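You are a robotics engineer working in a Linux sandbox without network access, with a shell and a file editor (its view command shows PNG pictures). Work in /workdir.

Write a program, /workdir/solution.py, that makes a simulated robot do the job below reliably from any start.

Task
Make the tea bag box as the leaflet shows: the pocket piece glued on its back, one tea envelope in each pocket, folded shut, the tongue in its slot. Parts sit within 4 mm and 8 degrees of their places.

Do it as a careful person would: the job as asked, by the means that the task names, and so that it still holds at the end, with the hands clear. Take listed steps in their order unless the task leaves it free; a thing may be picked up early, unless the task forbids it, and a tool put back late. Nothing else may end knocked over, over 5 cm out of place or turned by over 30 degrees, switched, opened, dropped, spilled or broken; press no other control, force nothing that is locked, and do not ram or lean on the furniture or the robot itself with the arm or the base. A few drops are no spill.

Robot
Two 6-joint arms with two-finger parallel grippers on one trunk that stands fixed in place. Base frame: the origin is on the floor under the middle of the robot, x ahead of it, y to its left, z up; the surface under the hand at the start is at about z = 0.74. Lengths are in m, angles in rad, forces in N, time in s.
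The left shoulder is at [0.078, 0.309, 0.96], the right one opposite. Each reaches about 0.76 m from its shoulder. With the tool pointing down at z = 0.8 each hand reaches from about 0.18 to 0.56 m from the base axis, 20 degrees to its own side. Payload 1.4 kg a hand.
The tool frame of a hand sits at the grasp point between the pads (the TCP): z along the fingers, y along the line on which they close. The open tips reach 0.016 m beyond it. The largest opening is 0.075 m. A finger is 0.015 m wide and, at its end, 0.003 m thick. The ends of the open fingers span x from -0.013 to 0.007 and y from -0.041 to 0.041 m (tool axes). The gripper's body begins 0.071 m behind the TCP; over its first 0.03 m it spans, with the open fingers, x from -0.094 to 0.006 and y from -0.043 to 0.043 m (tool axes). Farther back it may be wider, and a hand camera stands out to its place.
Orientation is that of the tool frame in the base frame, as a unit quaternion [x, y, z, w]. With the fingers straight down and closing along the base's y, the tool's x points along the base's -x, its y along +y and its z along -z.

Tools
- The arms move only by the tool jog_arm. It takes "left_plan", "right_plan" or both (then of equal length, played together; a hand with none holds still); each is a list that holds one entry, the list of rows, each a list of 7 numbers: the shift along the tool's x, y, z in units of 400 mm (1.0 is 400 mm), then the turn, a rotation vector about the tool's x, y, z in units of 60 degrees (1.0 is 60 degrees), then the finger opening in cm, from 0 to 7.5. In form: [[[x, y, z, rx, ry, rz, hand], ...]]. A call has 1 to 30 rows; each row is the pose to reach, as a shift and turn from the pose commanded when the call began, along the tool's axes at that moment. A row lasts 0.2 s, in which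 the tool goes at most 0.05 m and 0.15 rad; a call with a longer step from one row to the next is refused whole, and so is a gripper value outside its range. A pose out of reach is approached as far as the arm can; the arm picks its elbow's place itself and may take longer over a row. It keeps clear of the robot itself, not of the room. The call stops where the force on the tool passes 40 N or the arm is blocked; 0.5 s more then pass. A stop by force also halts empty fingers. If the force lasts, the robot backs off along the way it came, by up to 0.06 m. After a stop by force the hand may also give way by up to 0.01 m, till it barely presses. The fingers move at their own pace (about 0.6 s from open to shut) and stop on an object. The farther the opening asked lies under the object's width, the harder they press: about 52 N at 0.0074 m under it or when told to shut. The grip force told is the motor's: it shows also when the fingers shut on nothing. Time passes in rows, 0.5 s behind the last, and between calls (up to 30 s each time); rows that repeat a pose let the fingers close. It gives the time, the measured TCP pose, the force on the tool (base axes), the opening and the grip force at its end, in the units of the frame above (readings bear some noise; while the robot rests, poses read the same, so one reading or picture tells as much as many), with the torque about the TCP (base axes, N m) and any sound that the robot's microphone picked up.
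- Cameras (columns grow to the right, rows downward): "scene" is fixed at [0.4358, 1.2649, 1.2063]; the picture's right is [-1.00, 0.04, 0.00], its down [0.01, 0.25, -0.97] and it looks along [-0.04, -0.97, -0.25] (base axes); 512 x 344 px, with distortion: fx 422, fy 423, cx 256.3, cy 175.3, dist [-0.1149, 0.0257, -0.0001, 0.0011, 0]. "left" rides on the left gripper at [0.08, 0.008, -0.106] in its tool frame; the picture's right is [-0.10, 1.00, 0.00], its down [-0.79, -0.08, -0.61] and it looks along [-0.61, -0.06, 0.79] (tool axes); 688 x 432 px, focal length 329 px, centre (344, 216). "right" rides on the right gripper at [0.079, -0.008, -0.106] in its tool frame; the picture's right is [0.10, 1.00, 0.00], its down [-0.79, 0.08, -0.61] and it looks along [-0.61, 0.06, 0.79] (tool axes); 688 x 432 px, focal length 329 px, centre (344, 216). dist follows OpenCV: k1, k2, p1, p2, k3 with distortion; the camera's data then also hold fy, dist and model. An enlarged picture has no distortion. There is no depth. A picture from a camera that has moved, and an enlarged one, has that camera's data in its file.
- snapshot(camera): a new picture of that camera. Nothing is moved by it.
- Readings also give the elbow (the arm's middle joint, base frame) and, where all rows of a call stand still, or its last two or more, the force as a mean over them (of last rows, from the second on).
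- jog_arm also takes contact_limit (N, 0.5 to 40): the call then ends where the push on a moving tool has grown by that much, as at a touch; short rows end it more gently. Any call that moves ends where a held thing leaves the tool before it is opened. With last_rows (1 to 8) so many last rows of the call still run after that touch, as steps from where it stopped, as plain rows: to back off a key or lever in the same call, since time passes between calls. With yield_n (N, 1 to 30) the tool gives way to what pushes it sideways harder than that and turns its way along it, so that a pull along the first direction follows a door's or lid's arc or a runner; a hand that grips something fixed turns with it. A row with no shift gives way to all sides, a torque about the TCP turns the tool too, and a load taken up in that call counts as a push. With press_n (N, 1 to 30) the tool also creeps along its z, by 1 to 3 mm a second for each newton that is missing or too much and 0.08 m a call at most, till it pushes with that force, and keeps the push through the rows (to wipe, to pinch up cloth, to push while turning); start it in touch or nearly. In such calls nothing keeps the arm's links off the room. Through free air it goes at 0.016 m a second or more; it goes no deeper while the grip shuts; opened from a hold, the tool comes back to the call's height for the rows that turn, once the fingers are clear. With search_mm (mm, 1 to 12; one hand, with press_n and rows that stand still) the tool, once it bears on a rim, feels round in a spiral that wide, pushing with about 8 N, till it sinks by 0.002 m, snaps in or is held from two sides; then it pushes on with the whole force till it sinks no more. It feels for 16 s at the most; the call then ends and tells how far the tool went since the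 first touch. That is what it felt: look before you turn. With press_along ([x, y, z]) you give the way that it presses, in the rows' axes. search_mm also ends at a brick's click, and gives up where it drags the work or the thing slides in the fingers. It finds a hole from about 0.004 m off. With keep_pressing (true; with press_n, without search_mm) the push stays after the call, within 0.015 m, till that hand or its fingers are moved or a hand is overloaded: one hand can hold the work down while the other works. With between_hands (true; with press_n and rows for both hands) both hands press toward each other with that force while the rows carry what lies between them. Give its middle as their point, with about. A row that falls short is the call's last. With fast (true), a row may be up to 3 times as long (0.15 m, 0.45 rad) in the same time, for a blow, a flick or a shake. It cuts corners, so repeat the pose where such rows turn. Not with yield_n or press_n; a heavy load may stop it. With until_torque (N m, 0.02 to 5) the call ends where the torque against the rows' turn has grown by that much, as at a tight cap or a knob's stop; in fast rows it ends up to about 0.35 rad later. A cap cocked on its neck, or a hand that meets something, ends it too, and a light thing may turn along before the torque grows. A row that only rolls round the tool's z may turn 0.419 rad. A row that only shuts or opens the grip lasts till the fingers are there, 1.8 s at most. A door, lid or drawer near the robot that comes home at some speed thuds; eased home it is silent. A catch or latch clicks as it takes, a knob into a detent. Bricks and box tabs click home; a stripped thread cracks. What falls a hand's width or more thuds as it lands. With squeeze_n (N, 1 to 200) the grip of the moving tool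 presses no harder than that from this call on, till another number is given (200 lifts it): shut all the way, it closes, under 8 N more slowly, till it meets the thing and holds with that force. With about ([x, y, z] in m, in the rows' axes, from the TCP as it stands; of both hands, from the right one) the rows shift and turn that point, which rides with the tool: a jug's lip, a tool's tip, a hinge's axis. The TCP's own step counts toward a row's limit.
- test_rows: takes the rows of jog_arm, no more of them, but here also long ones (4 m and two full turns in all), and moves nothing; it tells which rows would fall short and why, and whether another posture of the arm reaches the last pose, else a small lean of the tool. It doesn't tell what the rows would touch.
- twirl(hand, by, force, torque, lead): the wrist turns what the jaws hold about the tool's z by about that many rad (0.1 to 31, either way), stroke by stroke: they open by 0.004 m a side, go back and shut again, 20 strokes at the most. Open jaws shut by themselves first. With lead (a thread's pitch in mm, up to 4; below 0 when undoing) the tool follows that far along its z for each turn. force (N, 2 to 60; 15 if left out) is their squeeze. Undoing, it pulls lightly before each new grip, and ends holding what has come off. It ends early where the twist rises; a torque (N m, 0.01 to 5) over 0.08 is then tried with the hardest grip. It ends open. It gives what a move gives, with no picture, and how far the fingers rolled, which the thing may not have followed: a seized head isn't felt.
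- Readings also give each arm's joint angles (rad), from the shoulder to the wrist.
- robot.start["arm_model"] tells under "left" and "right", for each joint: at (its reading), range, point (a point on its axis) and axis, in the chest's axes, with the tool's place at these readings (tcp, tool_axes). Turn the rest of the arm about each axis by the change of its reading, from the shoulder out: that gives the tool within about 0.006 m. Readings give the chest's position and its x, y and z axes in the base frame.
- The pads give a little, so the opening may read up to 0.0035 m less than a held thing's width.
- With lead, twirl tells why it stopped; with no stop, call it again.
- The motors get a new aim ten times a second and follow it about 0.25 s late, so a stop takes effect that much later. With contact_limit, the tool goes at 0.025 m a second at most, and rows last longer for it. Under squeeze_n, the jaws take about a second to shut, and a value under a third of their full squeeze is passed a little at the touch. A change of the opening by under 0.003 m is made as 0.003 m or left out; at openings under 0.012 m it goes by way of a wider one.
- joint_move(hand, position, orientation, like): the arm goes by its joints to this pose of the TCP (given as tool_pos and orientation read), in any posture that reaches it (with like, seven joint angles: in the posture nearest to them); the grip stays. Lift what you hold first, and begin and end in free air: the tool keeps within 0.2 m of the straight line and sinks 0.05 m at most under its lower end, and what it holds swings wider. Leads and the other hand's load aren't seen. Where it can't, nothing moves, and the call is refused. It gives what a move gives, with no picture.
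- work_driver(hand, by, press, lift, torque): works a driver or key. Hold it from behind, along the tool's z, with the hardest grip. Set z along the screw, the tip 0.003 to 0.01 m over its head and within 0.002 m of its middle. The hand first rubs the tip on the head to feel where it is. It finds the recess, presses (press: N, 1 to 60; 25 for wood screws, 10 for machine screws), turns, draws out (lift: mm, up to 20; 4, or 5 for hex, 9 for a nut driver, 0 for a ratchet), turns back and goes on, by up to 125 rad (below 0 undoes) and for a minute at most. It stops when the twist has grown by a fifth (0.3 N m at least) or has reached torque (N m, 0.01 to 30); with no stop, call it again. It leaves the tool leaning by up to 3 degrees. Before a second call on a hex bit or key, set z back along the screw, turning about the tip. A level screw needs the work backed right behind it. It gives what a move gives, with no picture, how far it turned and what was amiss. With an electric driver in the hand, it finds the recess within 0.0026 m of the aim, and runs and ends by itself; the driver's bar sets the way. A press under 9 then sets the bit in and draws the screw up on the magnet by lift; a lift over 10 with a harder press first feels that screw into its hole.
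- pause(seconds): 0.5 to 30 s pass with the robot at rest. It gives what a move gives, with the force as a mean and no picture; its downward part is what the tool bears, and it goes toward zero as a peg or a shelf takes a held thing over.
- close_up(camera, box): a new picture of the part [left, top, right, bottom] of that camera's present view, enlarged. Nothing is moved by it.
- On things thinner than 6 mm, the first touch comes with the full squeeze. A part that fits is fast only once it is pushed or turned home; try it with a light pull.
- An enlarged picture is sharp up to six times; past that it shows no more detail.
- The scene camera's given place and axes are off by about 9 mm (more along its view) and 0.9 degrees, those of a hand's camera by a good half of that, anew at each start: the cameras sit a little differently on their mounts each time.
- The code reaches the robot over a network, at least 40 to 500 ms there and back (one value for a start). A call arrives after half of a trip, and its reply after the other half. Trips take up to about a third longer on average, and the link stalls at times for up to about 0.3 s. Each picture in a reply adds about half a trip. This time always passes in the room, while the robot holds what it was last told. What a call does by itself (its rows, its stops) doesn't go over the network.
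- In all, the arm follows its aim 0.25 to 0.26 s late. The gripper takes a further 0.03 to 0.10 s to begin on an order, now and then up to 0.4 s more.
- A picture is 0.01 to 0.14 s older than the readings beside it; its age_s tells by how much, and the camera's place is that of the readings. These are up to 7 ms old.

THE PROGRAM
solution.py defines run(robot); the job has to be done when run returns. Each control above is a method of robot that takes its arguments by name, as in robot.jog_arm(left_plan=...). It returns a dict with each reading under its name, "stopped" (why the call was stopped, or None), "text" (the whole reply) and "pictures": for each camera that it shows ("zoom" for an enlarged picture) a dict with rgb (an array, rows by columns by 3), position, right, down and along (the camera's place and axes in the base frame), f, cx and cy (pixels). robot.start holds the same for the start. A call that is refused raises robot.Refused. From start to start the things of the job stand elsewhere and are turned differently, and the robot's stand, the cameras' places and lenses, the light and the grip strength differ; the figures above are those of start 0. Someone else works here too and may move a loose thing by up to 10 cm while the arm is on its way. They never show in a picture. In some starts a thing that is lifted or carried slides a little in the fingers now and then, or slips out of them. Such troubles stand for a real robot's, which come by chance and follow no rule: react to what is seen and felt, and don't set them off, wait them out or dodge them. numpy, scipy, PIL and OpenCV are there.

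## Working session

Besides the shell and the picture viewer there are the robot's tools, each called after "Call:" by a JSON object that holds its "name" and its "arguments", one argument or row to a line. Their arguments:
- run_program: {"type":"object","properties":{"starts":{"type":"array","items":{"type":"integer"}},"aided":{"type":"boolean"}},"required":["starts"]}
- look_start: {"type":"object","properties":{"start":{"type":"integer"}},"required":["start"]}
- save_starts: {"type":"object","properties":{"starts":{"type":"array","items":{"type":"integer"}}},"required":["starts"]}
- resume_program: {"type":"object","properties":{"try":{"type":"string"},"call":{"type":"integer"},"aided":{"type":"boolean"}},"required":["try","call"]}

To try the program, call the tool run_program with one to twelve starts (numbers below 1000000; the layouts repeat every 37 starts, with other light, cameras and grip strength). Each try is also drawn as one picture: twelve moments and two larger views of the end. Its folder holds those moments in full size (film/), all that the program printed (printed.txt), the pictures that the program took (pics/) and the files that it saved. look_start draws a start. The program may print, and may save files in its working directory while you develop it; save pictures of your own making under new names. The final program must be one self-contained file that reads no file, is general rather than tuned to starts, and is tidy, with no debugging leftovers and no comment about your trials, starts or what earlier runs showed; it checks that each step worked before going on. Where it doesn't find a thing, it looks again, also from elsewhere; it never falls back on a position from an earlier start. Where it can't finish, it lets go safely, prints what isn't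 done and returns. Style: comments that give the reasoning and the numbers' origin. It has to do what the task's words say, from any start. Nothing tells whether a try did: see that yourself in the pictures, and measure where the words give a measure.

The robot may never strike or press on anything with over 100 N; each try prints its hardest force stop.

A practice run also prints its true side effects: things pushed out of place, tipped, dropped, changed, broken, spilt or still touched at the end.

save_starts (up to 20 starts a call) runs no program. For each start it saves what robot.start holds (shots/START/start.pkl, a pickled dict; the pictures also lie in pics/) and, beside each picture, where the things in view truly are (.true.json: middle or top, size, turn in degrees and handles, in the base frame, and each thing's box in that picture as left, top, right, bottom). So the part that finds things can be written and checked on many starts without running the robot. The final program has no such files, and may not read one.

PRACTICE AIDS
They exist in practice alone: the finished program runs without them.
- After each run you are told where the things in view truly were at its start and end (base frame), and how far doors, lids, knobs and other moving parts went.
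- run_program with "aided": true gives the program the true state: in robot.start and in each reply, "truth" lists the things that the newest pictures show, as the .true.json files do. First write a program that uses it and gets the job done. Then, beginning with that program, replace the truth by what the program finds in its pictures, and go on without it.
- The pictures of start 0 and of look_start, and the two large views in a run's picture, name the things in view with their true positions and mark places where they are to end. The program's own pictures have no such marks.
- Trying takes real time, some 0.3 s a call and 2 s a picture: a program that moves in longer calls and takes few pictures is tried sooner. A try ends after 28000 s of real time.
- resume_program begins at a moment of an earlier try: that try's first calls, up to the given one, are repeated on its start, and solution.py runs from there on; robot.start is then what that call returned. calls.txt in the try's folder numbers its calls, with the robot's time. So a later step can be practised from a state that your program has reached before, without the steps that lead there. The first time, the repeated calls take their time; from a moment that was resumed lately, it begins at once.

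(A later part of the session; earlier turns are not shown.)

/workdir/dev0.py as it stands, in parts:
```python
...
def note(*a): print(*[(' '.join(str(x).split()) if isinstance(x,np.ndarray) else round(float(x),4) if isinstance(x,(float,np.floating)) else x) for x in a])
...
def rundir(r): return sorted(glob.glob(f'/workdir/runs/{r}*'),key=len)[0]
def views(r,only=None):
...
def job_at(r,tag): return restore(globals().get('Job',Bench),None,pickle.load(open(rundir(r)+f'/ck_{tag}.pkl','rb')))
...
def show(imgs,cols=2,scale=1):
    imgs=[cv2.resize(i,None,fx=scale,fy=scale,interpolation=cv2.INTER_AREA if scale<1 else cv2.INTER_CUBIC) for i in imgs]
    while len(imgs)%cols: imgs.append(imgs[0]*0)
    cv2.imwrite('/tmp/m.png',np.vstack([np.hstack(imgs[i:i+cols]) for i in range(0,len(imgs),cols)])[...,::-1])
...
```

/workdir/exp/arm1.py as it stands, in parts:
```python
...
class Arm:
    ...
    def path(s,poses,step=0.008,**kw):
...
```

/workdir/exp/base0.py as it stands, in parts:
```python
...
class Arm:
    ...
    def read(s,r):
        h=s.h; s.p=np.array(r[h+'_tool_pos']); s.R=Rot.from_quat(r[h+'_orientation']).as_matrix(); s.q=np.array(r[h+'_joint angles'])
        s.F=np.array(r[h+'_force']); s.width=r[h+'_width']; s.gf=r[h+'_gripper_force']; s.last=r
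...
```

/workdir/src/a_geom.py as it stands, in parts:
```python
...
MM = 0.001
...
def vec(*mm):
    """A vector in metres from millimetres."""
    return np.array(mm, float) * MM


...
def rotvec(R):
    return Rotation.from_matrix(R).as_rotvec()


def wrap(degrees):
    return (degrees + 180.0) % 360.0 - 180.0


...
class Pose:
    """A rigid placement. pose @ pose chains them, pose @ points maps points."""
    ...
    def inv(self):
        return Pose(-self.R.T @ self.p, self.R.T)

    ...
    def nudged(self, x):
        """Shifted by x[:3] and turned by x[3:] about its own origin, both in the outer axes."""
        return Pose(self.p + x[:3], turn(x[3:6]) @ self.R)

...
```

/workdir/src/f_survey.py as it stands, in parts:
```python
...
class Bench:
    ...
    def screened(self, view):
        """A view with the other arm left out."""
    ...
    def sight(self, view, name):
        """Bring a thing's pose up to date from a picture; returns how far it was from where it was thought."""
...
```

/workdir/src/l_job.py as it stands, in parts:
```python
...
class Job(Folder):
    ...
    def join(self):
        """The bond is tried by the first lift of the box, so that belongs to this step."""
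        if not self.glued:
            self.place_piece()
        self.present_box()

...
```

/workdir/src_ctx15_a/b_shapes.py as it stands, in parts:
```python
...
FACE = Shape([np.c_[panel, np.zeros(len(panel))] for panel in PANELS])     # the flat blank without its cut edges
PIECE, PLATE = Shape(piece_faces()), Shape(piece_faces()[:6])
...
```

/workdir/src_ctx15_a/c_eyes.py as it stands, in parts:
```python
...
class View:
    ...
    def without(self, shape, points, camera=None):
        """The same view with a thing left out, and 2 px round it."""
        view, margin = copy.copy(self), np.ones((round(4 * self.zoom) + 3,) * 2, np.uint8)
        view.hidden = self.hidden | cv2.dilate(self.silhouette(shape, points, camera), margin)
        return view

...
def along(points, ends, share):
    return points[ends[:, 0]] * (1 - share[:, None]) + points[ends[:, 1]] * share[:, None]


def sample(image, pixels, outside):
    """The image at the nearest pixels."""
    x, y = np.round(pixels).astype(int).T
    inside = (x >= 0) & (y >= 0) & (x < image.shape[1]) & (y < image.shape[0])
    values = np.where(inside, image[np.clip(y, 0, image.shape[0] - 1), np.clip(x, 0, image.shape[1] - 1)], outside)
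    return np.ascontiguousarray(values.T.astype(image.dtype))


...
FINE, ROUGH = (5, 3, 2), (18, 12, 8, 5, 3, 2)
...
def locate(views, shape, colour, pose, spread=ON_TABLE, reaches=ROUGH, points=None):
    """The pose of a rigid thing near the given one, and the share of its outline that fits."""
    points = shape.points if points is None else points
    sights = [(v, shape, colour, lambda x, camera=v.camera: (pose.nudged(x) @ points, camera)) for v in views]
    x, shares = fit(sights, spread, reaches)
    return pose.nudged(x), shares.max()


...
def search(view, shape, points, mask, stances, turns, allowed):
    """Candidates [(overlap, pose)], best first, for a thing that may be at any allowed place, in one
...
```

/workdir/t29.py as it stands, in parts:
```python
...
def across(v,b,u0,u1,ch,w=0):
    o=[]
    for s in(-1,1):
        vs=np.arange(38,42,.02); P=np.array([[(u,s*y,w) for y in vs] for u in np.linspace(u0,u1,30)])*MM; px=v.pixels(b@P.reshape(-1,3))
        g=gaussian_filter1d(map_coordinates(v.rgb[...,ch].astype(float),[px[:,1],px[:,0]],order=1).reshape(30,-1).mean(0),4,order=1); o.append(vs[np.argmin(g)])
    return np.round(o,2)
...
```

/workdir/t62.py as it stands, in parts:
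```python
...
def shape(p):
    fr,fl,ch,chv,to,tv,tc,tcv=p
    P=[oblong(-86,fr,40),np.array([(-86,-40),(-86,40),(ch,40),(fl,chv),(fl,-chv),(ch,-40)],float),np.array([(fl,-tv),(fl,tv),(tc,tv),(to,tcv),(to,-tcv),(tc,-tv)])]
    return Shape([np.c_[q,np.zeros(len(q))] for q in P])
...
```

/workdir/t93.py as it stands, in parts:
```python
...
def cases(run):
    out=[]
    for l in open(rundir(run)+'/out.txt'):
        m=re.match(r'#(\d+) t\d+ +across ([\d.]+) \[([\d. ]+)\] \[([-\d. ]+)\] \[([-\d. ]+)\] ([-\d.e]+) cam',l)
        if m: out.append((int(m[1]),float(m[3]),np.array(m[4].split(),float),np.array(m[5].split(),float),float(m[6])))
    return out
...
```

View /tmp/m.png

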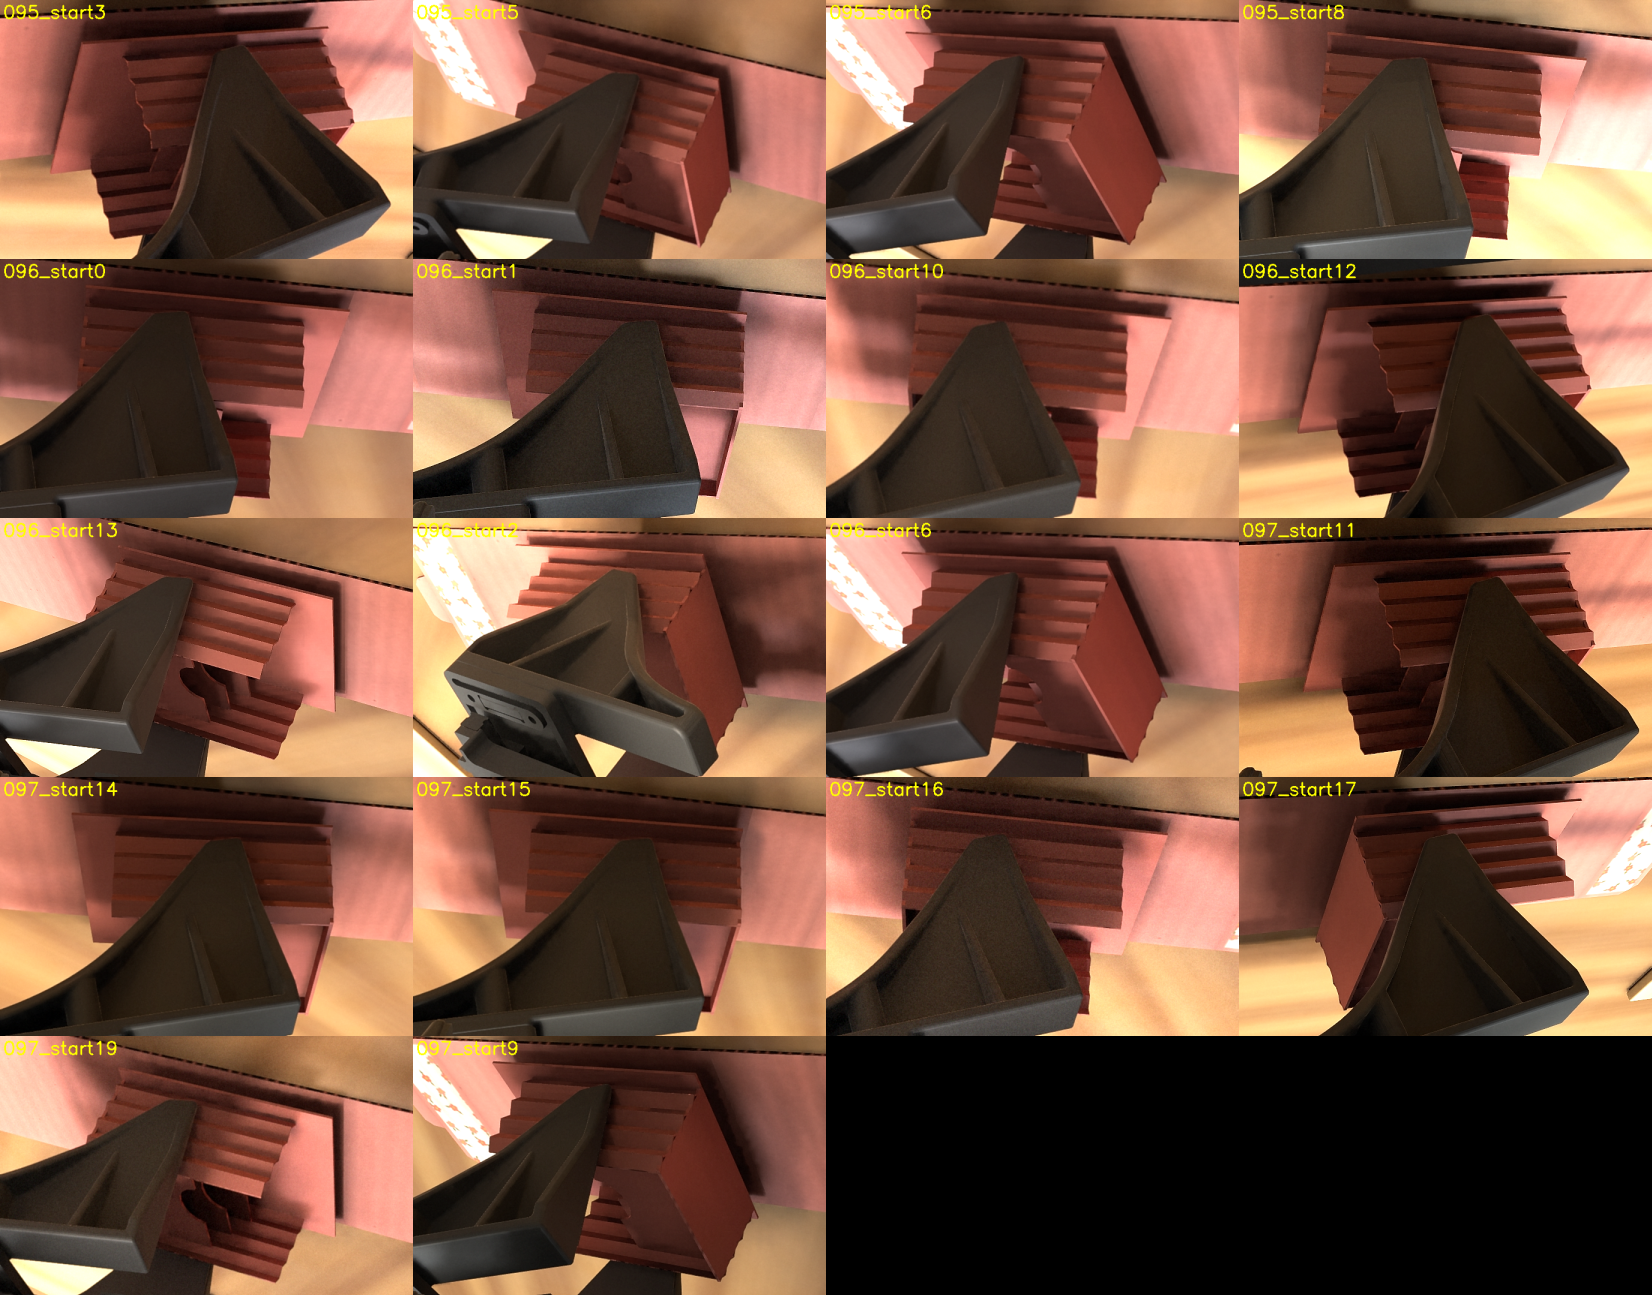

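```bash
cd /workdir && sed -n 1,91p src/b_shapes.py; sed -n 108,125p src/b_shapes.py
```

```text
# ------------------------------------------------------------------------------------------------
# The things of the job. All sizes are in mm, measured on the parts with the hand cameras.
#
# The box's frame lies on the inside of the back panel, in its middle: u (x) runs along the blank
# toward the front panel, v (y) across it, w (z) up. The pocket piece has the same frame when it is
# in its place. An envelope's frame is in its middle, with x toward the edge that goes in first.
# ------------------------------------------------------------------------------------------------
TABLE = 0.74
CARD = 1.5
LEDGES = ((-7.5, 0.8), (-7.5, 10.1), (-1.5, 19.0))    # u where each pocket's floor begins, w of it
MOUTHS = (-7.5, -1.5, 4.7)                            # u where each pocket's roof begins
ROOFS = (9.7, 18.6, 27.4)                             # and its w
ORDER = ("green", "yellow", "purple")                 # the leaflet's steps 3 to 5, lowest pocket first


class Shape:
    """A thing as a set of flat faces; points are in metres."""

    def __init__(self, faces):
        self.points = np.concatenate(faces) * MM
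        self.faces = np.split(np.arange(len(self.points)), np.cumsum([len(f) for f in faces])[:-1])
        self.edges = np.concatenate([np.c_[f, np.roll(f, -1)] for f in self.faces])


def prism(outline, low, high):
    """The faces of a plane outline drawn up from one height to another."""
    a, b = (np.c_[outline, np.full(len(outline), h)] for h in (low, high))
    return [a, b] + [np.array([a[i - 1], a[i], b[i], b[i - 1]]) for i in range(len(a))]


def oblong(u0, u1, v):
    return np.array([(u0, -v), (u1, -v), (u1, v), (u0, v)], float)


def piece_faces():
    """A plate, two pleated side walls, the end wall and three dividers with stepped mouths."""
    faces = prism(oblong(-44.5, 44.5, 39), 0, 1.2)
    for ridge, groove in ((34.7, 31.6), (34.25, 30.85)):        # the walls' outside and inside
        pleats = [(ridge if i % 2 else groove, 1 + 4.35 * i) for i in range(9)]
        for side in (1, -1):
            for (v0, w0), (v1, w1) in zip(pleats, pleats[1:]):
                faces.append([(-29.9, side * v0, w0), (44.25, side * v0, w0), (44.25, side * v1, w1), (-29.9, side * v1, w1)])
    faces.append([(44.3, -32.8, 1), (44.3, 32.8, 1), (44.3, 32.8, 35.8), (44.3, -32.8, 35.8)])
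    return faces + [np.c_[oblong(u, 44, 32), np.full(4, w)] for u, w in zip(MOUTHS, ROOFS)]


def round_faces(profile, sides=20):
    """A turned body from its (radius, height) profile."""
    ring = np.array([(np.cos(a), np.sin(a)) for a in np.arange(sides) * 2 * np.pi / sides])
    rings = [np.c_[ring * r, np.full(sides, h)] for r, h in profile]
    return [rings[0], rings[-1]] + [np.array([a[i - 1], a[i], b[i], b[i - 1]])
                                    for a, b in zip(rings, rings[1:]) for i in range(sides)]


# The blank's creases: u of each and the way (+u or -u) in which its wing runs on.
BOTTOM, FRONT, TOP, FLAP, TONGUE = range(5)
CREASES = ((46, 1), (84, 1), (-46, -1), (-86, -1), (-116, -1))
FRONT_END, TONGUE_END, SLOT = 173.5, -125, 146
FLAT, SHUT = np.zeros(5), np.full(5, 90.0)
PANELS = (oblong(-46, 46, 40), oblong(46, 84, 40), oblong(84, FRONT_END, 40), oblong(-86, -46, 40),
          np.array([(-86, -40), (-86, 40), (-109, 40), (-116, 33), (-116, -33), (-109, -40)], float),
          np.array([(-116, -13.4), (-116, 13.4), (-121, 13.4), (-125, 9.2), (-125, -9.2), (-121, -13.4)]))


def panel_frames(angles):
    """For the back and the panel behind each crease: where a point of the flat blank goes to."""
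    frames = [Pose()]
    for k, ((u, way), angle) in enumerate(zip(CREASES, angles)):
        axis, R = vec(u, 0, -CARD / 2), about(Y, -way * angle)
        frames.append(frames[0 if k in (BOTTOM, TOP) else -1] @ Pose(axis - R @ axis, R))
    return frames


class Box(Shape):
    """The blank, with or without the pocket piece; folded() gives its points at some angles."""

    def __init__(self, with_piece):
        parts = [prism(panel, -CARD, 0) for panel in PANELS] + [piece_faces() if with_piece else []]
        super().__init__(sum(parts, []))
        self.panel = np.concatenate([np.full(sum(map(len, part)), k % len(PANELS)) for k, part in enumerate(parts)])

    def folded(self, angles):
        points = self.points.copy()
        for k, frame in enumerate(panel_frames(angles)):
            points[self.panel == k] = frame @ self.points[self.panel == k]
        return points


BLANK, BOX = Box(False), Box(True)
HOLE = Shape(round_faces([(9.3, 29.9), (9.3, 30)]))                 # the holder's, in the same frame


def finger_points(side, opening):
    """Corners of a finger in the tool's frame: a plate that thickens and widens away from its tip."""
    return np.array([(x, side * (opening / MM / 2 + y), z) for x, z, thick in
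                     ((7, 16, 3), (-13, 16, 3), (7, -24, 13), (7, -56, 24), (-94, -56, 24))
                     for y in (0, thick)]) * MM


HAND_BODY = np.array([(x, y, z) for x in (-94, 7) for y in (-50, 50) for z in (-63, -101)]) * MM
TIP = vec(-3, 0, 16)            # the middle of the fingers' ends,
TOE, HEEL = vec(7, 0, 16), vec(-13, 0, 16)      # their corner on the camera's side, and the other
# The corner of each fingertip that the hand's camera sees topmost, from the finger's inner face.
APEX = vec(5.0, 1.7, 16.0)
```

```bash
cd /workdir && cat > t95.py <<'E'
exec(open('/workdir/t93.py').read().split("if __name__")[0])
runs=[os.path.basename(d) for d in sorted(glob.glob('/workdir/runs/09[5-7]*')) if 'PIECE OFF' in open(d+'/out.txt').read()]
D={}
for run in runs:
    C=cases(run); j=job_at(run,'s3'); D[run]=[]
    V=views(run,[k for c in C for k in range(c[0]-3,c[0]+1)])
    for n,sh,p,x,a in C:
        view,e0,e1,close=[V[k] for k in range(n-3,n+1)]
        # the left arm as it was at its last picture
        lg=pickle.load(open(rundir(run)+'/log.pkl','rb'))
        last=[l for l in lg['log'] if l[0]<n and 'left_tool_pos' in l[3]][-1][3]; j.left.note(last)
        j.left.load=np.zeros((1,3)) if p[2]>0 else np.zeros((0,3))
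        for v in (view,e0,e1,close):
            j.right.q=v.q; v.arm=j.right; j.screened(v)
        box=j.where['box']; piece=Pose(p*MM+vec(x[0],0,x[1]))
        box=locate([view.without(PIECE,box@piece@PIECE.points)],FACE,'face',box,[.005]*3+[.02]*3)[0]
        pts=box@piece@PIECE.points
        box,flat=locate([v.without(PIECE,pts) for v in (view,close,e0,e1)],FACE,'face',box,[.003]*3+[.02]*3,ROUGH[2:])
        cam=box.inv()@close.camera
        D[run].append(dict(n=n,sh=sh,p=piece.p,rgb=close.rgb,hidden=close.hidden,f=close.f,centre=close.centre,cam=(cam.p,cam.R),zoom=close.zoom,flat=flat))
    print(run,[round(d['flat'],2) for d in D[run]],D[run][-1]['cam'][0]/MM)
pickle.dump(D,open('/workdir/across.pkl','wb'))
E
time python3 t95.py
```

```text
095_start3 [np.float64(1.0), np.float64(1.0), np.float64(1.0), np.float64(1.0)] [-133.33  273.86  189.29]
095_start5 [np.float64(0.99), np.float64(0.99), np.float64(1.0), np.float64(0.99), np.float64(0.99)] [141.38 272.61 194.71]
095_start6 [np.float64(1.0), np.float64(1.0), np.float64(1.0), np.float64(1.0), np.float64(1.0)] [198.68 228.55 187.73]
095_start8 [np.float64(1.0), np.float64(1.0), np.float64(1.0), np.float64(1.0)] [  20.94 -287.17  216.61]
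096_start0 [np.float64(1.0), np.float64(1.0), np.float64(1.0), np.float64(1.0), np.float64(1.0)] [  22.35 -287.17  223.52]
096_start1 [np.float64(1.0), np.float64(1.0), np.float64(1.0), np.float64(1.0)] [  9.97 281.51 220.85]
096_start10 [np.float64(1.0), np.float64(1.0), np.float64(1.0), np.float64(1.0)] [  14.32 -280.99  217.64]
096_start12 [np.float64(1.0), np.float64(1.0), np.float64(1.0), np.float64(1.0), np.float64(1.0), np.float64(1.0), np.float64(1.0)] [-124.63  274.32  187.89]
096_start13 [np.float64(1.0), np.float64(0.99), np.float64(0.99), np.float64(1.0)] [-114.95 -273.84  187.71]
096_start2 [np.float64(1.0), np.float64(1.0), np.float64(1.0), np.float64(1.0)] [221.45 233.59 262.83]
096_start6 [np.float64(1.0), np.float64(1.0), np.float64(1.0), np.float64(1.0)] [192.08 239.06 185.5 ]
097_start11 [np.float64(1.0), np.float64(1.0), np.float64(1.0), np.float64(1.0)] [-131.2   274.63  193.46]
097_start14 [np.float64(1.0), np.float64(1.0), np.float64(1.0), np.float64(1.0)] [  2.92 281.49 215.63]
097_start15 [np.float64(1.0), np.float64(1.0), np.float64(1.0), np.float64(1.0), np.float64(1.0), np.float64(1.0)] [  4.41 279.29 220.8 ]
097_start16 [np.float64(1.0), np.float64(1.0), np.float64(1.0), np.float64(1.0), np.float64(1.0), np.float64(1.0), np.float64(1.0), np.float64(1.0), np.float64(1.0), np.float64(1.0)] [  19.49 -283.79  215.83]
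097_start17 [np.float64(1.0), np.float64(1.0), np.float64(1.0), np.float64(1.0), np.float64(1.0), np.float64(1.0), np.float64(1.0), np.float64(1.0), np.float64(1.0), np.float64(1.0), np.float64(1.0), np.float64(1.0), np.float64(1.0), np.float64(1.0), np.float64(1.0), np.float64(1.0)] [ 149.26 -267.2   185.97]
097_start19 [np.float64(1.0), np.float64(1.0), np.float64(1.0), np.float64(1.0), np.float64(1.0)] [-120.84 -268.62  196.82]
097_start9 [np.float64(1.0), np.float64(1.0), np.float64(1.0), np.float64(1.0), np.float64(1.0), np.float64(1.0), np.float64(1.0)] [202.11 231.39 191.66]
real	0m51.180s
user	0m49.590s
sys	0m1.457s
```

```bash
cd /workdir && cat > sharp.py <<'E'
def in_sight(shape, points, eye, samples):
    """Which of these points on a shape have none of its faces before them, by more than about 0.5 mm."""
    rays, seen = samples - eye, np.ones(len(samples), bool)
    for face in shape.faces:
        corners = points[face] - eye
        normal = np.cross(corners[1] - corners[0], corners[2] - corners[0])
        sides = rays @ np.cross(corners, np.roll(corners, -1, 0)).T
        seen &= ~((corners[0] @ normal / (rays @ normal) < 0.9985) & (np.abs(np.sign(sides).sum(1)) == len(face)))
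    return seen


def match_sharp(view, shape, place, grids):
    """Where a thing has the colour of what is behind it, only the sharp steps in brightness at its edges tell it
    from shadows. Tries all combinations of the values in grids for place(x), which gives the shape's points.
    Returns the best x and its score: the mean sharpness (0 to 1) along the edges that are in sight."""
    camera, points = view.camera, place(np.zeros(len(grids)))
    counts = np.maximum(1, np.linalg.norm(np.diff(view.pixels(points)[shape.edges], axis=1)[:, 0], axis=1) // 3).astype(int)
    ends, share = np.repeat(shape.edges, counts, 0), np.concatenate([(np.arange(n) + 0.5) / n for n in counts])
    pixels = view.pixels(along(points, ends, share))
    keep = np.nonzero(in_sight(shape, points, camera.p, along(points, ends, share)) & (sample(view.hidden, pixels, 1) == 0))[0]
    keep = keep[np.unique(np.round(pixels[keep] / 2), axis=0, return_index=True)[1]]
    ends, share, pixels = ends[keep], share[keep], pixels[keep]
    tangents = np.diff(view.pixels(points)[ends], axis=1)[:, 0]
    tangents /= np.linalg.norm(tangents, axis=1, keepdims=True)
    normals, steps = tangents[:, ::-1] * (1, -1), np.arange(-160, 161) / 4
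    line = pixels[:, None] + steps[:, None] * normals[:, None]
    image = np.log(view.rgb.astype(np.float32).sum(2) + 24)
    profile = sum(map_coordinates(image, (line + t * tangents[:, None]).T[::-1], order=1, mode="nearest").T for t in (-2, -1, 0, 1, 2)) / 5
    fine, coarse = (np.abs(gaussian_filter1d(profile, 4 * sigma, axis=1, order=1)) * 4 for sigma in SIG)
    sharp = np.clip(fine - coarse, 0, None)
    sharp = sharp / (sharp + KNEE) * (sample(view.hidden, line, 1) == 0)
    slopes = np.array([np.sum((view.pixels(along(place(step), ends, share)) - pixels) * normals, 1) / 1e-4 for step in 1e-4 * np.eye(len(grids))])
    tries = np.stack(np.meshgrid(*grids), -1).reshape(-1, len(grids))
    scores = np.concatenate([sharp[np.arange(len(pixels)), np.clip(np.round(part @ slopes * 4).astype(int) + 160, 0, 320)].mean(1)
                             for part in np.array_split(tries, len(tries) // 2000 + 1)])
    return tries[np.argmax(scores)], scores.max(), pixels, scores, tries
SIG=(1,3); KNEE=0.02
E
cat > t96.py <<'E'
exec(open('/workdir/dev0.py').read()); exec(open('/workdir/sharp.py').read())
D=pickle.load(open('/workdir/across.pkl','rb'))
class V2(View):
    def __init__(s,d): s.rgb,s.hidden,s.f,s.centre,s.zoom=d['rgb'],d['hidden'],d['f'],d['centre'],d['zoom']; s._c=Pose(*d['cam'])
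    @property
    def camera(s): return s._c
def solve(d,shape=PIECE):
    v=V2(d); P=Pose(d['p']); r=np.radians
    pl=lambda x:P.nudged(np.array((x[0],0,x[1],0,x[2],0)))
    x,s,px,sc,tr_=match_sharp(v,shape,lambda x:pl(x)@shape.points,[np.arange(-3,3.1,.25)*MM]*2+[r(np.arange(-3,3.1,.3))])
    P=pl(x)
    for k in range(2):
        pl=lambda x:P.nudged(np.array((x[0],x[3],x[1],x[5],x[2],x[4])))
        x,s,px,sc,tr_=match_sharp(v,shape,lambda x:pl(x)@shape.points,[np.arange(-.3,.31,.1)*MM]*2+[r(np.arange(-.3,.31,.1)),[0],r(np.arange(-.45,.46,.15)),r(np.arange(-.6,.61,.2))])
        P=pl(x)
    return P,s,px
if __name__=='__main__':
  imgs=[]
  for run,L in D.items():
    o=[]
    for d in L[-2:]:
        P,s,px=solve(d); o.append('old %5.2f %5.2f new u %5.2f w %5.2f rot %5.1f %5.1f %5.1f s %.2f'%(d['p'][0]/MM,d['p'][2]/MM,P.p[0]/MM,P.p[2]/MM,*np.degrees(rotvec(P.R)),s))
        if run in('097_start15','096_start6'):
            im=cv2.resize(np.clip(d['rgb']*1.5,0,255).astype(np.uint8),None,fx=1.4,fy=1.4)
            for p in px: cv2.circle(im,tuple(np.round((p+.5)*1.4-.5).astype(int)),0,(0,255,255),-1)
            imgs.append(im[:,100:880])
    print(run[2:],' | '.join(o))
  show(imgs)
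E
time python3 t96.py
```

```text
5_start3 old -0.16  7.22 new u -0.11 w  7.82 rot   0.8  -0.3   0.6 s 0.64 | old -0.36  0.03 new u -0.26 w  0.08 rot   0.2   0.2  -0.1 s 0.60
5_start5 old  0.31  7.71 new u  1.91 w 10.11 rot  -0.8  -0.0   0.4 s 0.47 | old  0.66 -0.63 new u  0.81 w  1.87 rot  -0.6   0.4  -0.2 s 0.53
5_start6 old -0.02  8.37 new u  1.33 w 10.22 rot  -0.8  -0.4   0.3 s 0.47 | old  0.26  0.08 new u  0.56 w -0.02 rot   0.2   0.1  -0.0 s 0.54
5_start8 old  0.14  7.35 new u  0.24 w  8.85 rot   0.6  -0.1  -0.2 s 0.62 | old  0.36  0.44 new u  0.21 w  0.29 rot   0.2  -0.1  -0.0 s 0.63
6_start0 old  0.10  7.37 new u  0.30 w  8.62 rot   0.8  -0.4  -0.2 s 0.56 | old  0.42  0.26 new u  0.52 w  0.36 rot   0.2   0.0   0.1 s 0.58
6_start1 old  0.26  7.21 new u -0.39 w  9.56 rot  -0.8   0.4   0.3 s 0.62 | old -0.62  0.65 new u -0.62 w  0.35 rot  -0.2   0.0  -0.2 s 0.61
6_start10 old -0.22  6.28 new u -0.22 w  7.78 rot   0.6  -0.1  -0.2 s 0.52 | old -0.20  0.09 new u -0.30 w  0.29 rot   0.2   0.0  -0.0 s 0.54
6_start12 old  0.02  6.17 new u  0.22 w  7.07 rot   0.8   0.3   0.0 s 0.66 | old -0.03 -0.03 new u  0.37 w -0.18 rot  -0.0   0.0  -0.4 s 0.62
6_start13 old -0.07  7.69 new u -0.12 w  7.94 rot  -0.8  -0.1  -0.1 s 0.64 | old -0.27  0.21 new u -0.27 w  0.11 rot  -0.0  -0.1  -0.0 s 0.69
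6_start2 old -0.28  7.39 new u  1.02 w  8.19 rot  -0.6  -1.2  -0.3 s 0.54 | old  0.42 -0.12 new u  0.62 w -0.12 rot   0.0   0.3  -0.2 s 0.51
6_start6 old  0.15  7.10 new u  0.35 w  7.50 rot   1.2   0.6  -0.3 s 0.48 | old  1.00 -0.06 new u  1.40 w -0.06 rot   0.2   0.0   0.0 s 0.54
7_start11 old  0.06  6.96 new u -0.29 w  8.71 rot  -0.8   0.6  -0.3 s 0.64 | old  0.01  0.19 new u  0.31 w  0.04 rot  -0.0   0.1  -0.3 s 0.68
7_start14 old  0.03  7.73 new u -1.32 w 10.33 rot  -0.8   2.5   0.7 s 0.58 | old -2.12 -0.33 new u -1.92 w  0.17 rot  -0.0  -0.0   0.3 s 0.56
7_start15 old -0.24  6.98 new u -1.39 w  9.48 rot  -0.8   2.1   0.1 s 0.52 | old -1.46 -0.29 new u -1.46 w  0.06 rot  -0.2  -0.1  -0.0 s 0.53
7_start16 old  0.10  6.36 new u  0.20 w  7.01 rot  -0.2  -0.2   0.0 s 0.60 | old  0.20  0.26 new u  0.30 w  0.11 rot   0.2   0.1   0.0 s 0.56
7_start17 old  0.19  6.77 new u  1.14 w  7.42 rot   0.4  -1.4  -0.2 s 0.69 | old  0.13  0.02 new u  0.13 w -0.03 rot   0.2   0.0  -0.2 s 0.65
7_start19 old  0.21  7.24 new u -0.14 w  7.64 rot  -1.0  -0.5  -0.6 s 0.57 | old -0.02 -0.33 new u -0.17 w -0.03 rot  -0.2   0.1  -0.6 s 0.63
7_start9 old  0.09  7.69 new u  0.44 w  8.09 rot   1.2   0.2  -0.3 s 0.50 | old  0.40  0.21 new u  0.55 w  0.01 rot   0.2   0.0  -0.0 s 0.59
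real	1m2.988s
user	1m35.911s
sys	0m6.271s
```

View /tmp/m.png

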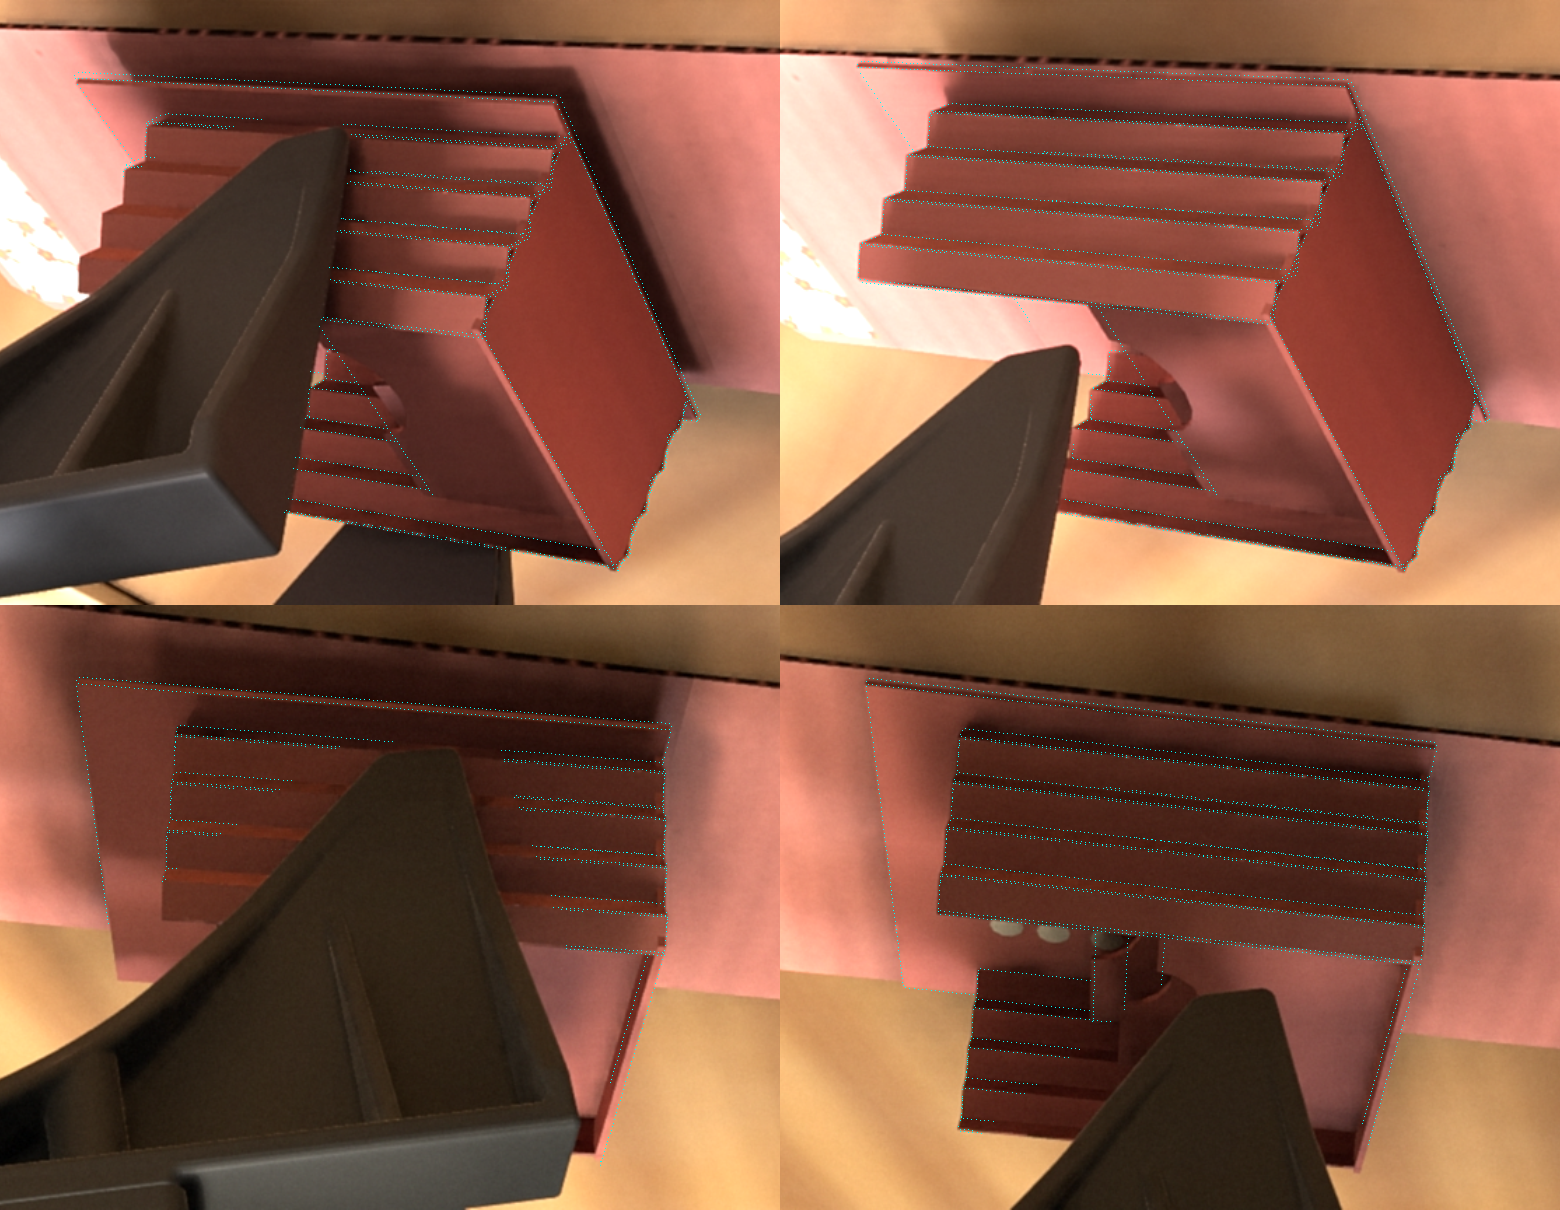

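```bash
cd /workdir && cat > t97.py <<'E'
exec(open('/workdir/t96.py').read().split("def solve")[0])
from scipy.optimize import minimize
def profiles(view, shape, place, n):
    camera, points = view.camera, place(np.zeros(n))
    counts = np.maximum(1, np.linalg.norm(np.diff(view.pixels(points)[shape.edges], axis=1)[:, 0], axis=1) // 4).astype(int)
    ends, share = np.repeat(shape.edges, counts, 0), np.concatenate([(np.arange(n) + 0.5) / n for n in counts])
    pixels = view.pixels(along(points, ends, share))
    keep = np.nonzero(in_sight(shape, points, camera.p, along(points, ends, share)) & (sample(view.hidden, pixels, 1) == 0))[0]
    keep = keep[np.unique(np.round(pixels[keep] / 2), axis=0, return_index=True)[1]]
    ends, share, pixels = ends[keep], share[keep], pixels[keep]
    tangents = np.diff(view.pixels(points)[ends], axis=1)[:, 0]
    tangents /= np.linalg.norm(tangents, axis=1, keepdims=True)
    normals, steps = tangents[:, ::-1] * (1, -1), np.arange(-160, 161) / 4
    line = pixels[:, None] + steps[:, None] * normals[:, None]
    image = np.log(view.rgb.astype(np.float32).sum(2) + 24)
    profile = sum(map_coordinates(image, (line + t * tangents[:, None]).T[::-1], order=1, mode="nearest").T for t in (-2, -1, 0, 1, 2)) / 5
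    fine, coarse = (np.abs(gaussian_filter1d(profile, 4 * sigma, axis=1, order=1)) * 4 for sigma in SIG)
    sharp = np.clip(fine - coarse, 0, None)
    sharp = sharp / (sharp + KNEE) * (sample(view.hidden, line, 1) == 0)
    slopes = np.array([np.sum((view.pixels(along(place(step), ends, share)) - pixels) * normals, 1) / 1e-2 for step in 1e-2 * np.eye(n)])
    return sharp,slopes,pixels
SC=np.r_[MM,MM,MM,[np.radians(1)]*3]
def solve(d,shape=PIECE,spread=(3,1e-3,3,2,3,1)):
    v=V2(d); P=Pose(d['p']); rng=np.random.default_rng(0); spread=np.array(spread)
    for rnd in range(2):
        sharp,slopes,px=profiles(v,shape,lambda x:P.nudged(x*SC)@shape.points,6)
        def sc(T): return sharp[np.arange(len(px)),np.clip(np.round(T@slopes*4).astype(int)+160,0,320)].mean(1)
        best=np.zeros((1,6))
        for s,n in ((.6,6000),(.25,2000),(.1,1500),(.04,1000),(.015,500))[2*rnd:]:
            T=np.r_[best,best[rng.integers(len(best),size=n)]+rng.normal(size=(n,6))*spread*s]
            S=sc(T); best=T[np.argsort(-S)[:max(n//100,3)]]
        P=P.nudged(best[0]*SC)
    return P,S.max(),px
if __name__=='__main__':
  imgs=[]
  for run,L in D.items():
    o=[]
    for d in L[-2:]:
        P,s,px=solve(d); o.append('old %5.2f %5.2f new u %5.2f w %5.2f rot %5.1f %5.1f %5.1f s %.2f'%(d['p'][0]/MM,d['p'][2]/MM,P.p[0]/MM,P.p[2]/MM,*np.degrees(rotvec(P.R)),s))
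        if run in('097_start15','096_start6','095_start5','096_start2') and d is L[-2]:
            im=cv2.resize(np.clip(d['rgb']*1.5,0,255).astype(np.uint8),None,fx=1.4,fy=1.4)
            for p in px: cv2.circle(im,tuple(np.round((p+.5)*1.4-.5).astype(int)),0,(0,255,255),-1)
            imgs.append(im[:,100:880])
    print(run[2:],' | '.join(o))
  show(imgs)
E
time python3 t97.py
```

```text
5_start3 old -0.16  7.22 new u -0.17 w  7.78 rot   0.7  -0.2   0.6 s 0.64 | old -0.36  0.03 new u -0.27 w  0.16 rot   0.1   0.1  -0.0 s 0.60
5_start5 old  0.31  7.71 new u  2.18 w 10.28 rot  -1.0  -0.2   0.8 s 0.49 | old  0.66 -0.63 new u  1.16 w  2.29 rot  -1.1   0.3   0.0 s 0.54
5_start6 old -0.02  8.37 new u  0.27 w  8.71 rot   1.3   0.1  -0.1 s 0.52 | old  0.26  0.08 new u  0.63 w  0.04 rot   0.1   0.0   0.1 s 0.55
5_start8 old  0.14  7.35 new u  0.24 w  9.16 rot   1.1  -0.1  -0.2 s 0.62 | old  0.36  0.44 new u  0.22 w  0.19 rot   0.1  -0.1   0.0 s 0.64
6_start0 old  0.10  7.37 new u  0.41 w  9.00 rot   1.3  -0.3  -0.1 s 0.58 | old  0.42  0.26 new u  0.51 w  0.30 rot   0.1   0.1   0.3 s 0.58
6_start1 old  0.26  7.21 new u -0.43 w  9.71 rot  -1.1   0.4   0.2 s 0.63 | old -0.62  0.65 new u -0.66 w  0.36 rot  -0.2   0.0  -0.1 s 0.61
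6_start10 old -0.22  6.28 new u -0.19 w  8.08 rot   1.0  -0.2  -0.3 s 0.54 | old -0.20  0.09 new u -0.31 w  0.23 rot   0.1  -0.1  -0.1 s 0.55
6_start12 old  0.02  6.17 new u  0.36 w  6.88 rot   1.1   0.3   0.1 s 0.69 | old -0.03 -0.03 new u  0.29 w -0.20 rot  -0.0   0.0  -0.6 s 0.62
6_start13 old -0.07  7.69 new u -0.17 w  7.95 rot  -0.8  -0.1  -0.0 s 0.63 | old -0.27  0.21 new u -0.26 w  0.06 rot  -0.1  -0.0  -0.1 s 0.69
6_start2 old -0.28  7.39 new u  0.69 w  7.34 rot   0.7  -0.9  -0.3 s 0.53 | old  0.42 -0.12 new u  0.61 w -0.18 rot   0.0   0.3  -0.2 s 0.51
6_start6 old  0.15  7.10 new u  0.29 w  7.50 rot   1.1   0.7  -0.4 s 0.50 | old  1.00 -0.06 new u  1.35 w -0.10 rot   0.2   0.0   0.0 s 0.54
7_start11 old  0.06  6.96 new u  0.36 w  7.31 rot   1.2   0.1   0.3 s 0.68 | old  0.01  0.19 new u  0.36 w -0.00 rot   0.0  -0.0  -0.2 s 0.69
7_start14 old  0.03  7.73 new u -1.33 w 10.82 rot  -1.5   2.5   0.6 s 0.59 | old -2.12 -0.33 new u -1.91 w  0.19 rot  -0.1  -0.0   0.3 s 0.57
7_start15 old -0.24  6.98 new u -1.47 w  9.35 rot  -0.6   2.2   0.1 s 0.52 | old -1.46 -0.29 new u -1.48 w  0.10 rot  -0.2  -0.0  -0.0 s 0.53
7_start16 old  0.10  6.36 new u  0.37 w  7.86 rot   0.9  -0.4  -0.4 s 0.61 | old  0.20  0.26 new u  0.31 w  0.13 rot   0.3   0.0  -0.0 s 0.56
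7_start17 old  0.19  6.77 new u  1.12 w  7.52 rot   0.6  -1.3  -0.1 s 0.69 | old  0.13  0.02 new u  0.54 w -0.16 rot   0.0  -0.2  -0.3 s 0.64
7_start19 old  0.21  7.24 new u -0.13 w  7.63 rot  -1.0  -0.6  -0.7 s 0.58 | old -0.02 -0.33 new u -0.21 w  0.11 rot  -0.0   0.0  -0.5 s 0.64
7_start9 old  0.09  7.69 new u  0.83 w  8.07 rot   1.1   0.0  -0.1 s 0.51 | old  0.40  0.21 new u  0.55 w  0.03 rot   0.1   0.1  -0.1 s 0.59
real	0m22.909s
user	0m34.792s
sys	0m2.234s
```

View /tmp/m.png

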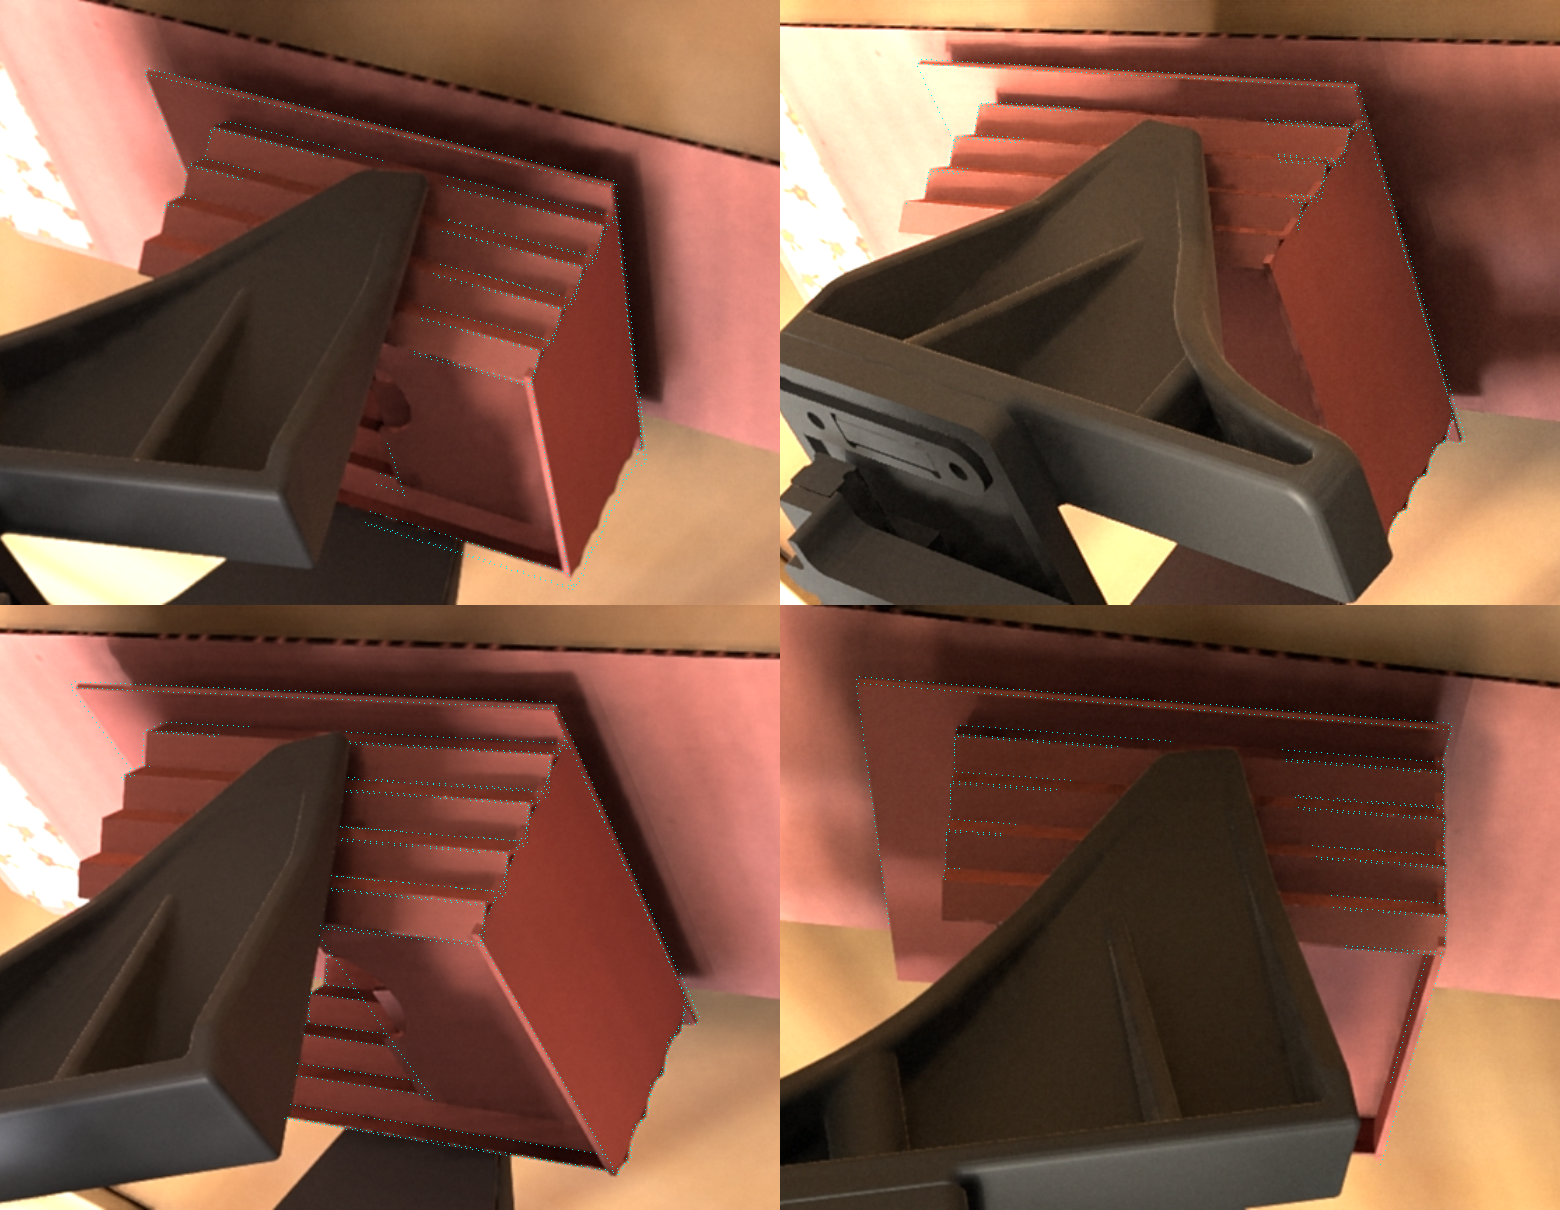

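```bash
cd /workdir && cat > t98.py <<'E'
exec(open('/workdir/dev0.py').read())
import re
def true_offset(run):
    lg=pickle.load(open(rundir(run)+'/log.pkl','rb')); txt=open(rundir(run)+'/out.txt').read(); n0=int(re.search(r'#(\d+) t\d+ PIECE OFF',txt)[1]); S=set()
    for v in lg['views']:
        T=v['truth']; T=T['things'] if isinstance(T,dict) else T
        if v['n']>=n0-3 and T:
            t={x['name']:x for x in T}
            if 'tea bag box' in t and 'pleated pocket piece' in t and t['tea bag box'].get('tilt',0)==0:
                S.add((*t['tea bag box']['centre'][:2],t['tea bag box']['yaw'],*t['pleated pocket piece']['centre'][:2],t['pleated pocket piece']['yaw']))
    S=np.array(list(S)); a=np.radians(S[:,2]-90); d=(S[:,3:5]-S[:,:2])/MM
    u=d[:,0]*np.cos(a)+d[:,1]*np.sin(a); v=-d[:,0]*np.sin(a)+d[:,1]*np.cos(a)
    m=re.findall(r'bottom=([\d.]+)',txt); m2=re.findall(r'top=([\d.]+)',txt)
    return len(S),u.mean(),v.mean(),wrap(S[:,5]-S[:,2]).mean(),max(map(float,m)),max(map(float,m2))
if __name__=='__main__':
  out={}
  for d in sorted(glob.glob('/workdir/runs/09[5-7]*')):
    run=os.path.basename(d); txt=open(d+'/out.txt').read()
    if 'PIECE OFF' in txt:
        r=out[run]=true_offset(run); print(run,'n %d u %.2f v %.2f yaw %.2f bottom %.1f top %.1f'%r,re.search(r'aimed (\[.*?\])',txt)[1],re.search(r'dropped \((\[.*?\])',txt)[1])
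  pickle.dump(out,open('/workdir/true_off.pkl','wb'))
E
python3 t98.py
```

```text
Traceback (most recent call last):
  File "/workdir/t98.py", line 20, in <module>
    r=out[run]=true_offset(run); print(run,'n %d u %.2f v %.2f yaw %.2f bottom %.1f top %.1f'%r,re.search(r'aimed (\[.*?\])',txt)[1],re.search(r'dropped \((\[.*?\])',txt)[1])
               ~~~~~~~~~~~^^^^^
  File "/workdir/t98.py", line 14, in true_offset
    return len(S),u.mean(),v.mean(),wrap(S[:,5]-S[:,2]).mean(),max(map(float,m)),max(map(float,m2))
                                                               ~~~^^^^^^^^^^^^^^
ValueError: max() iterable argument is empty
```

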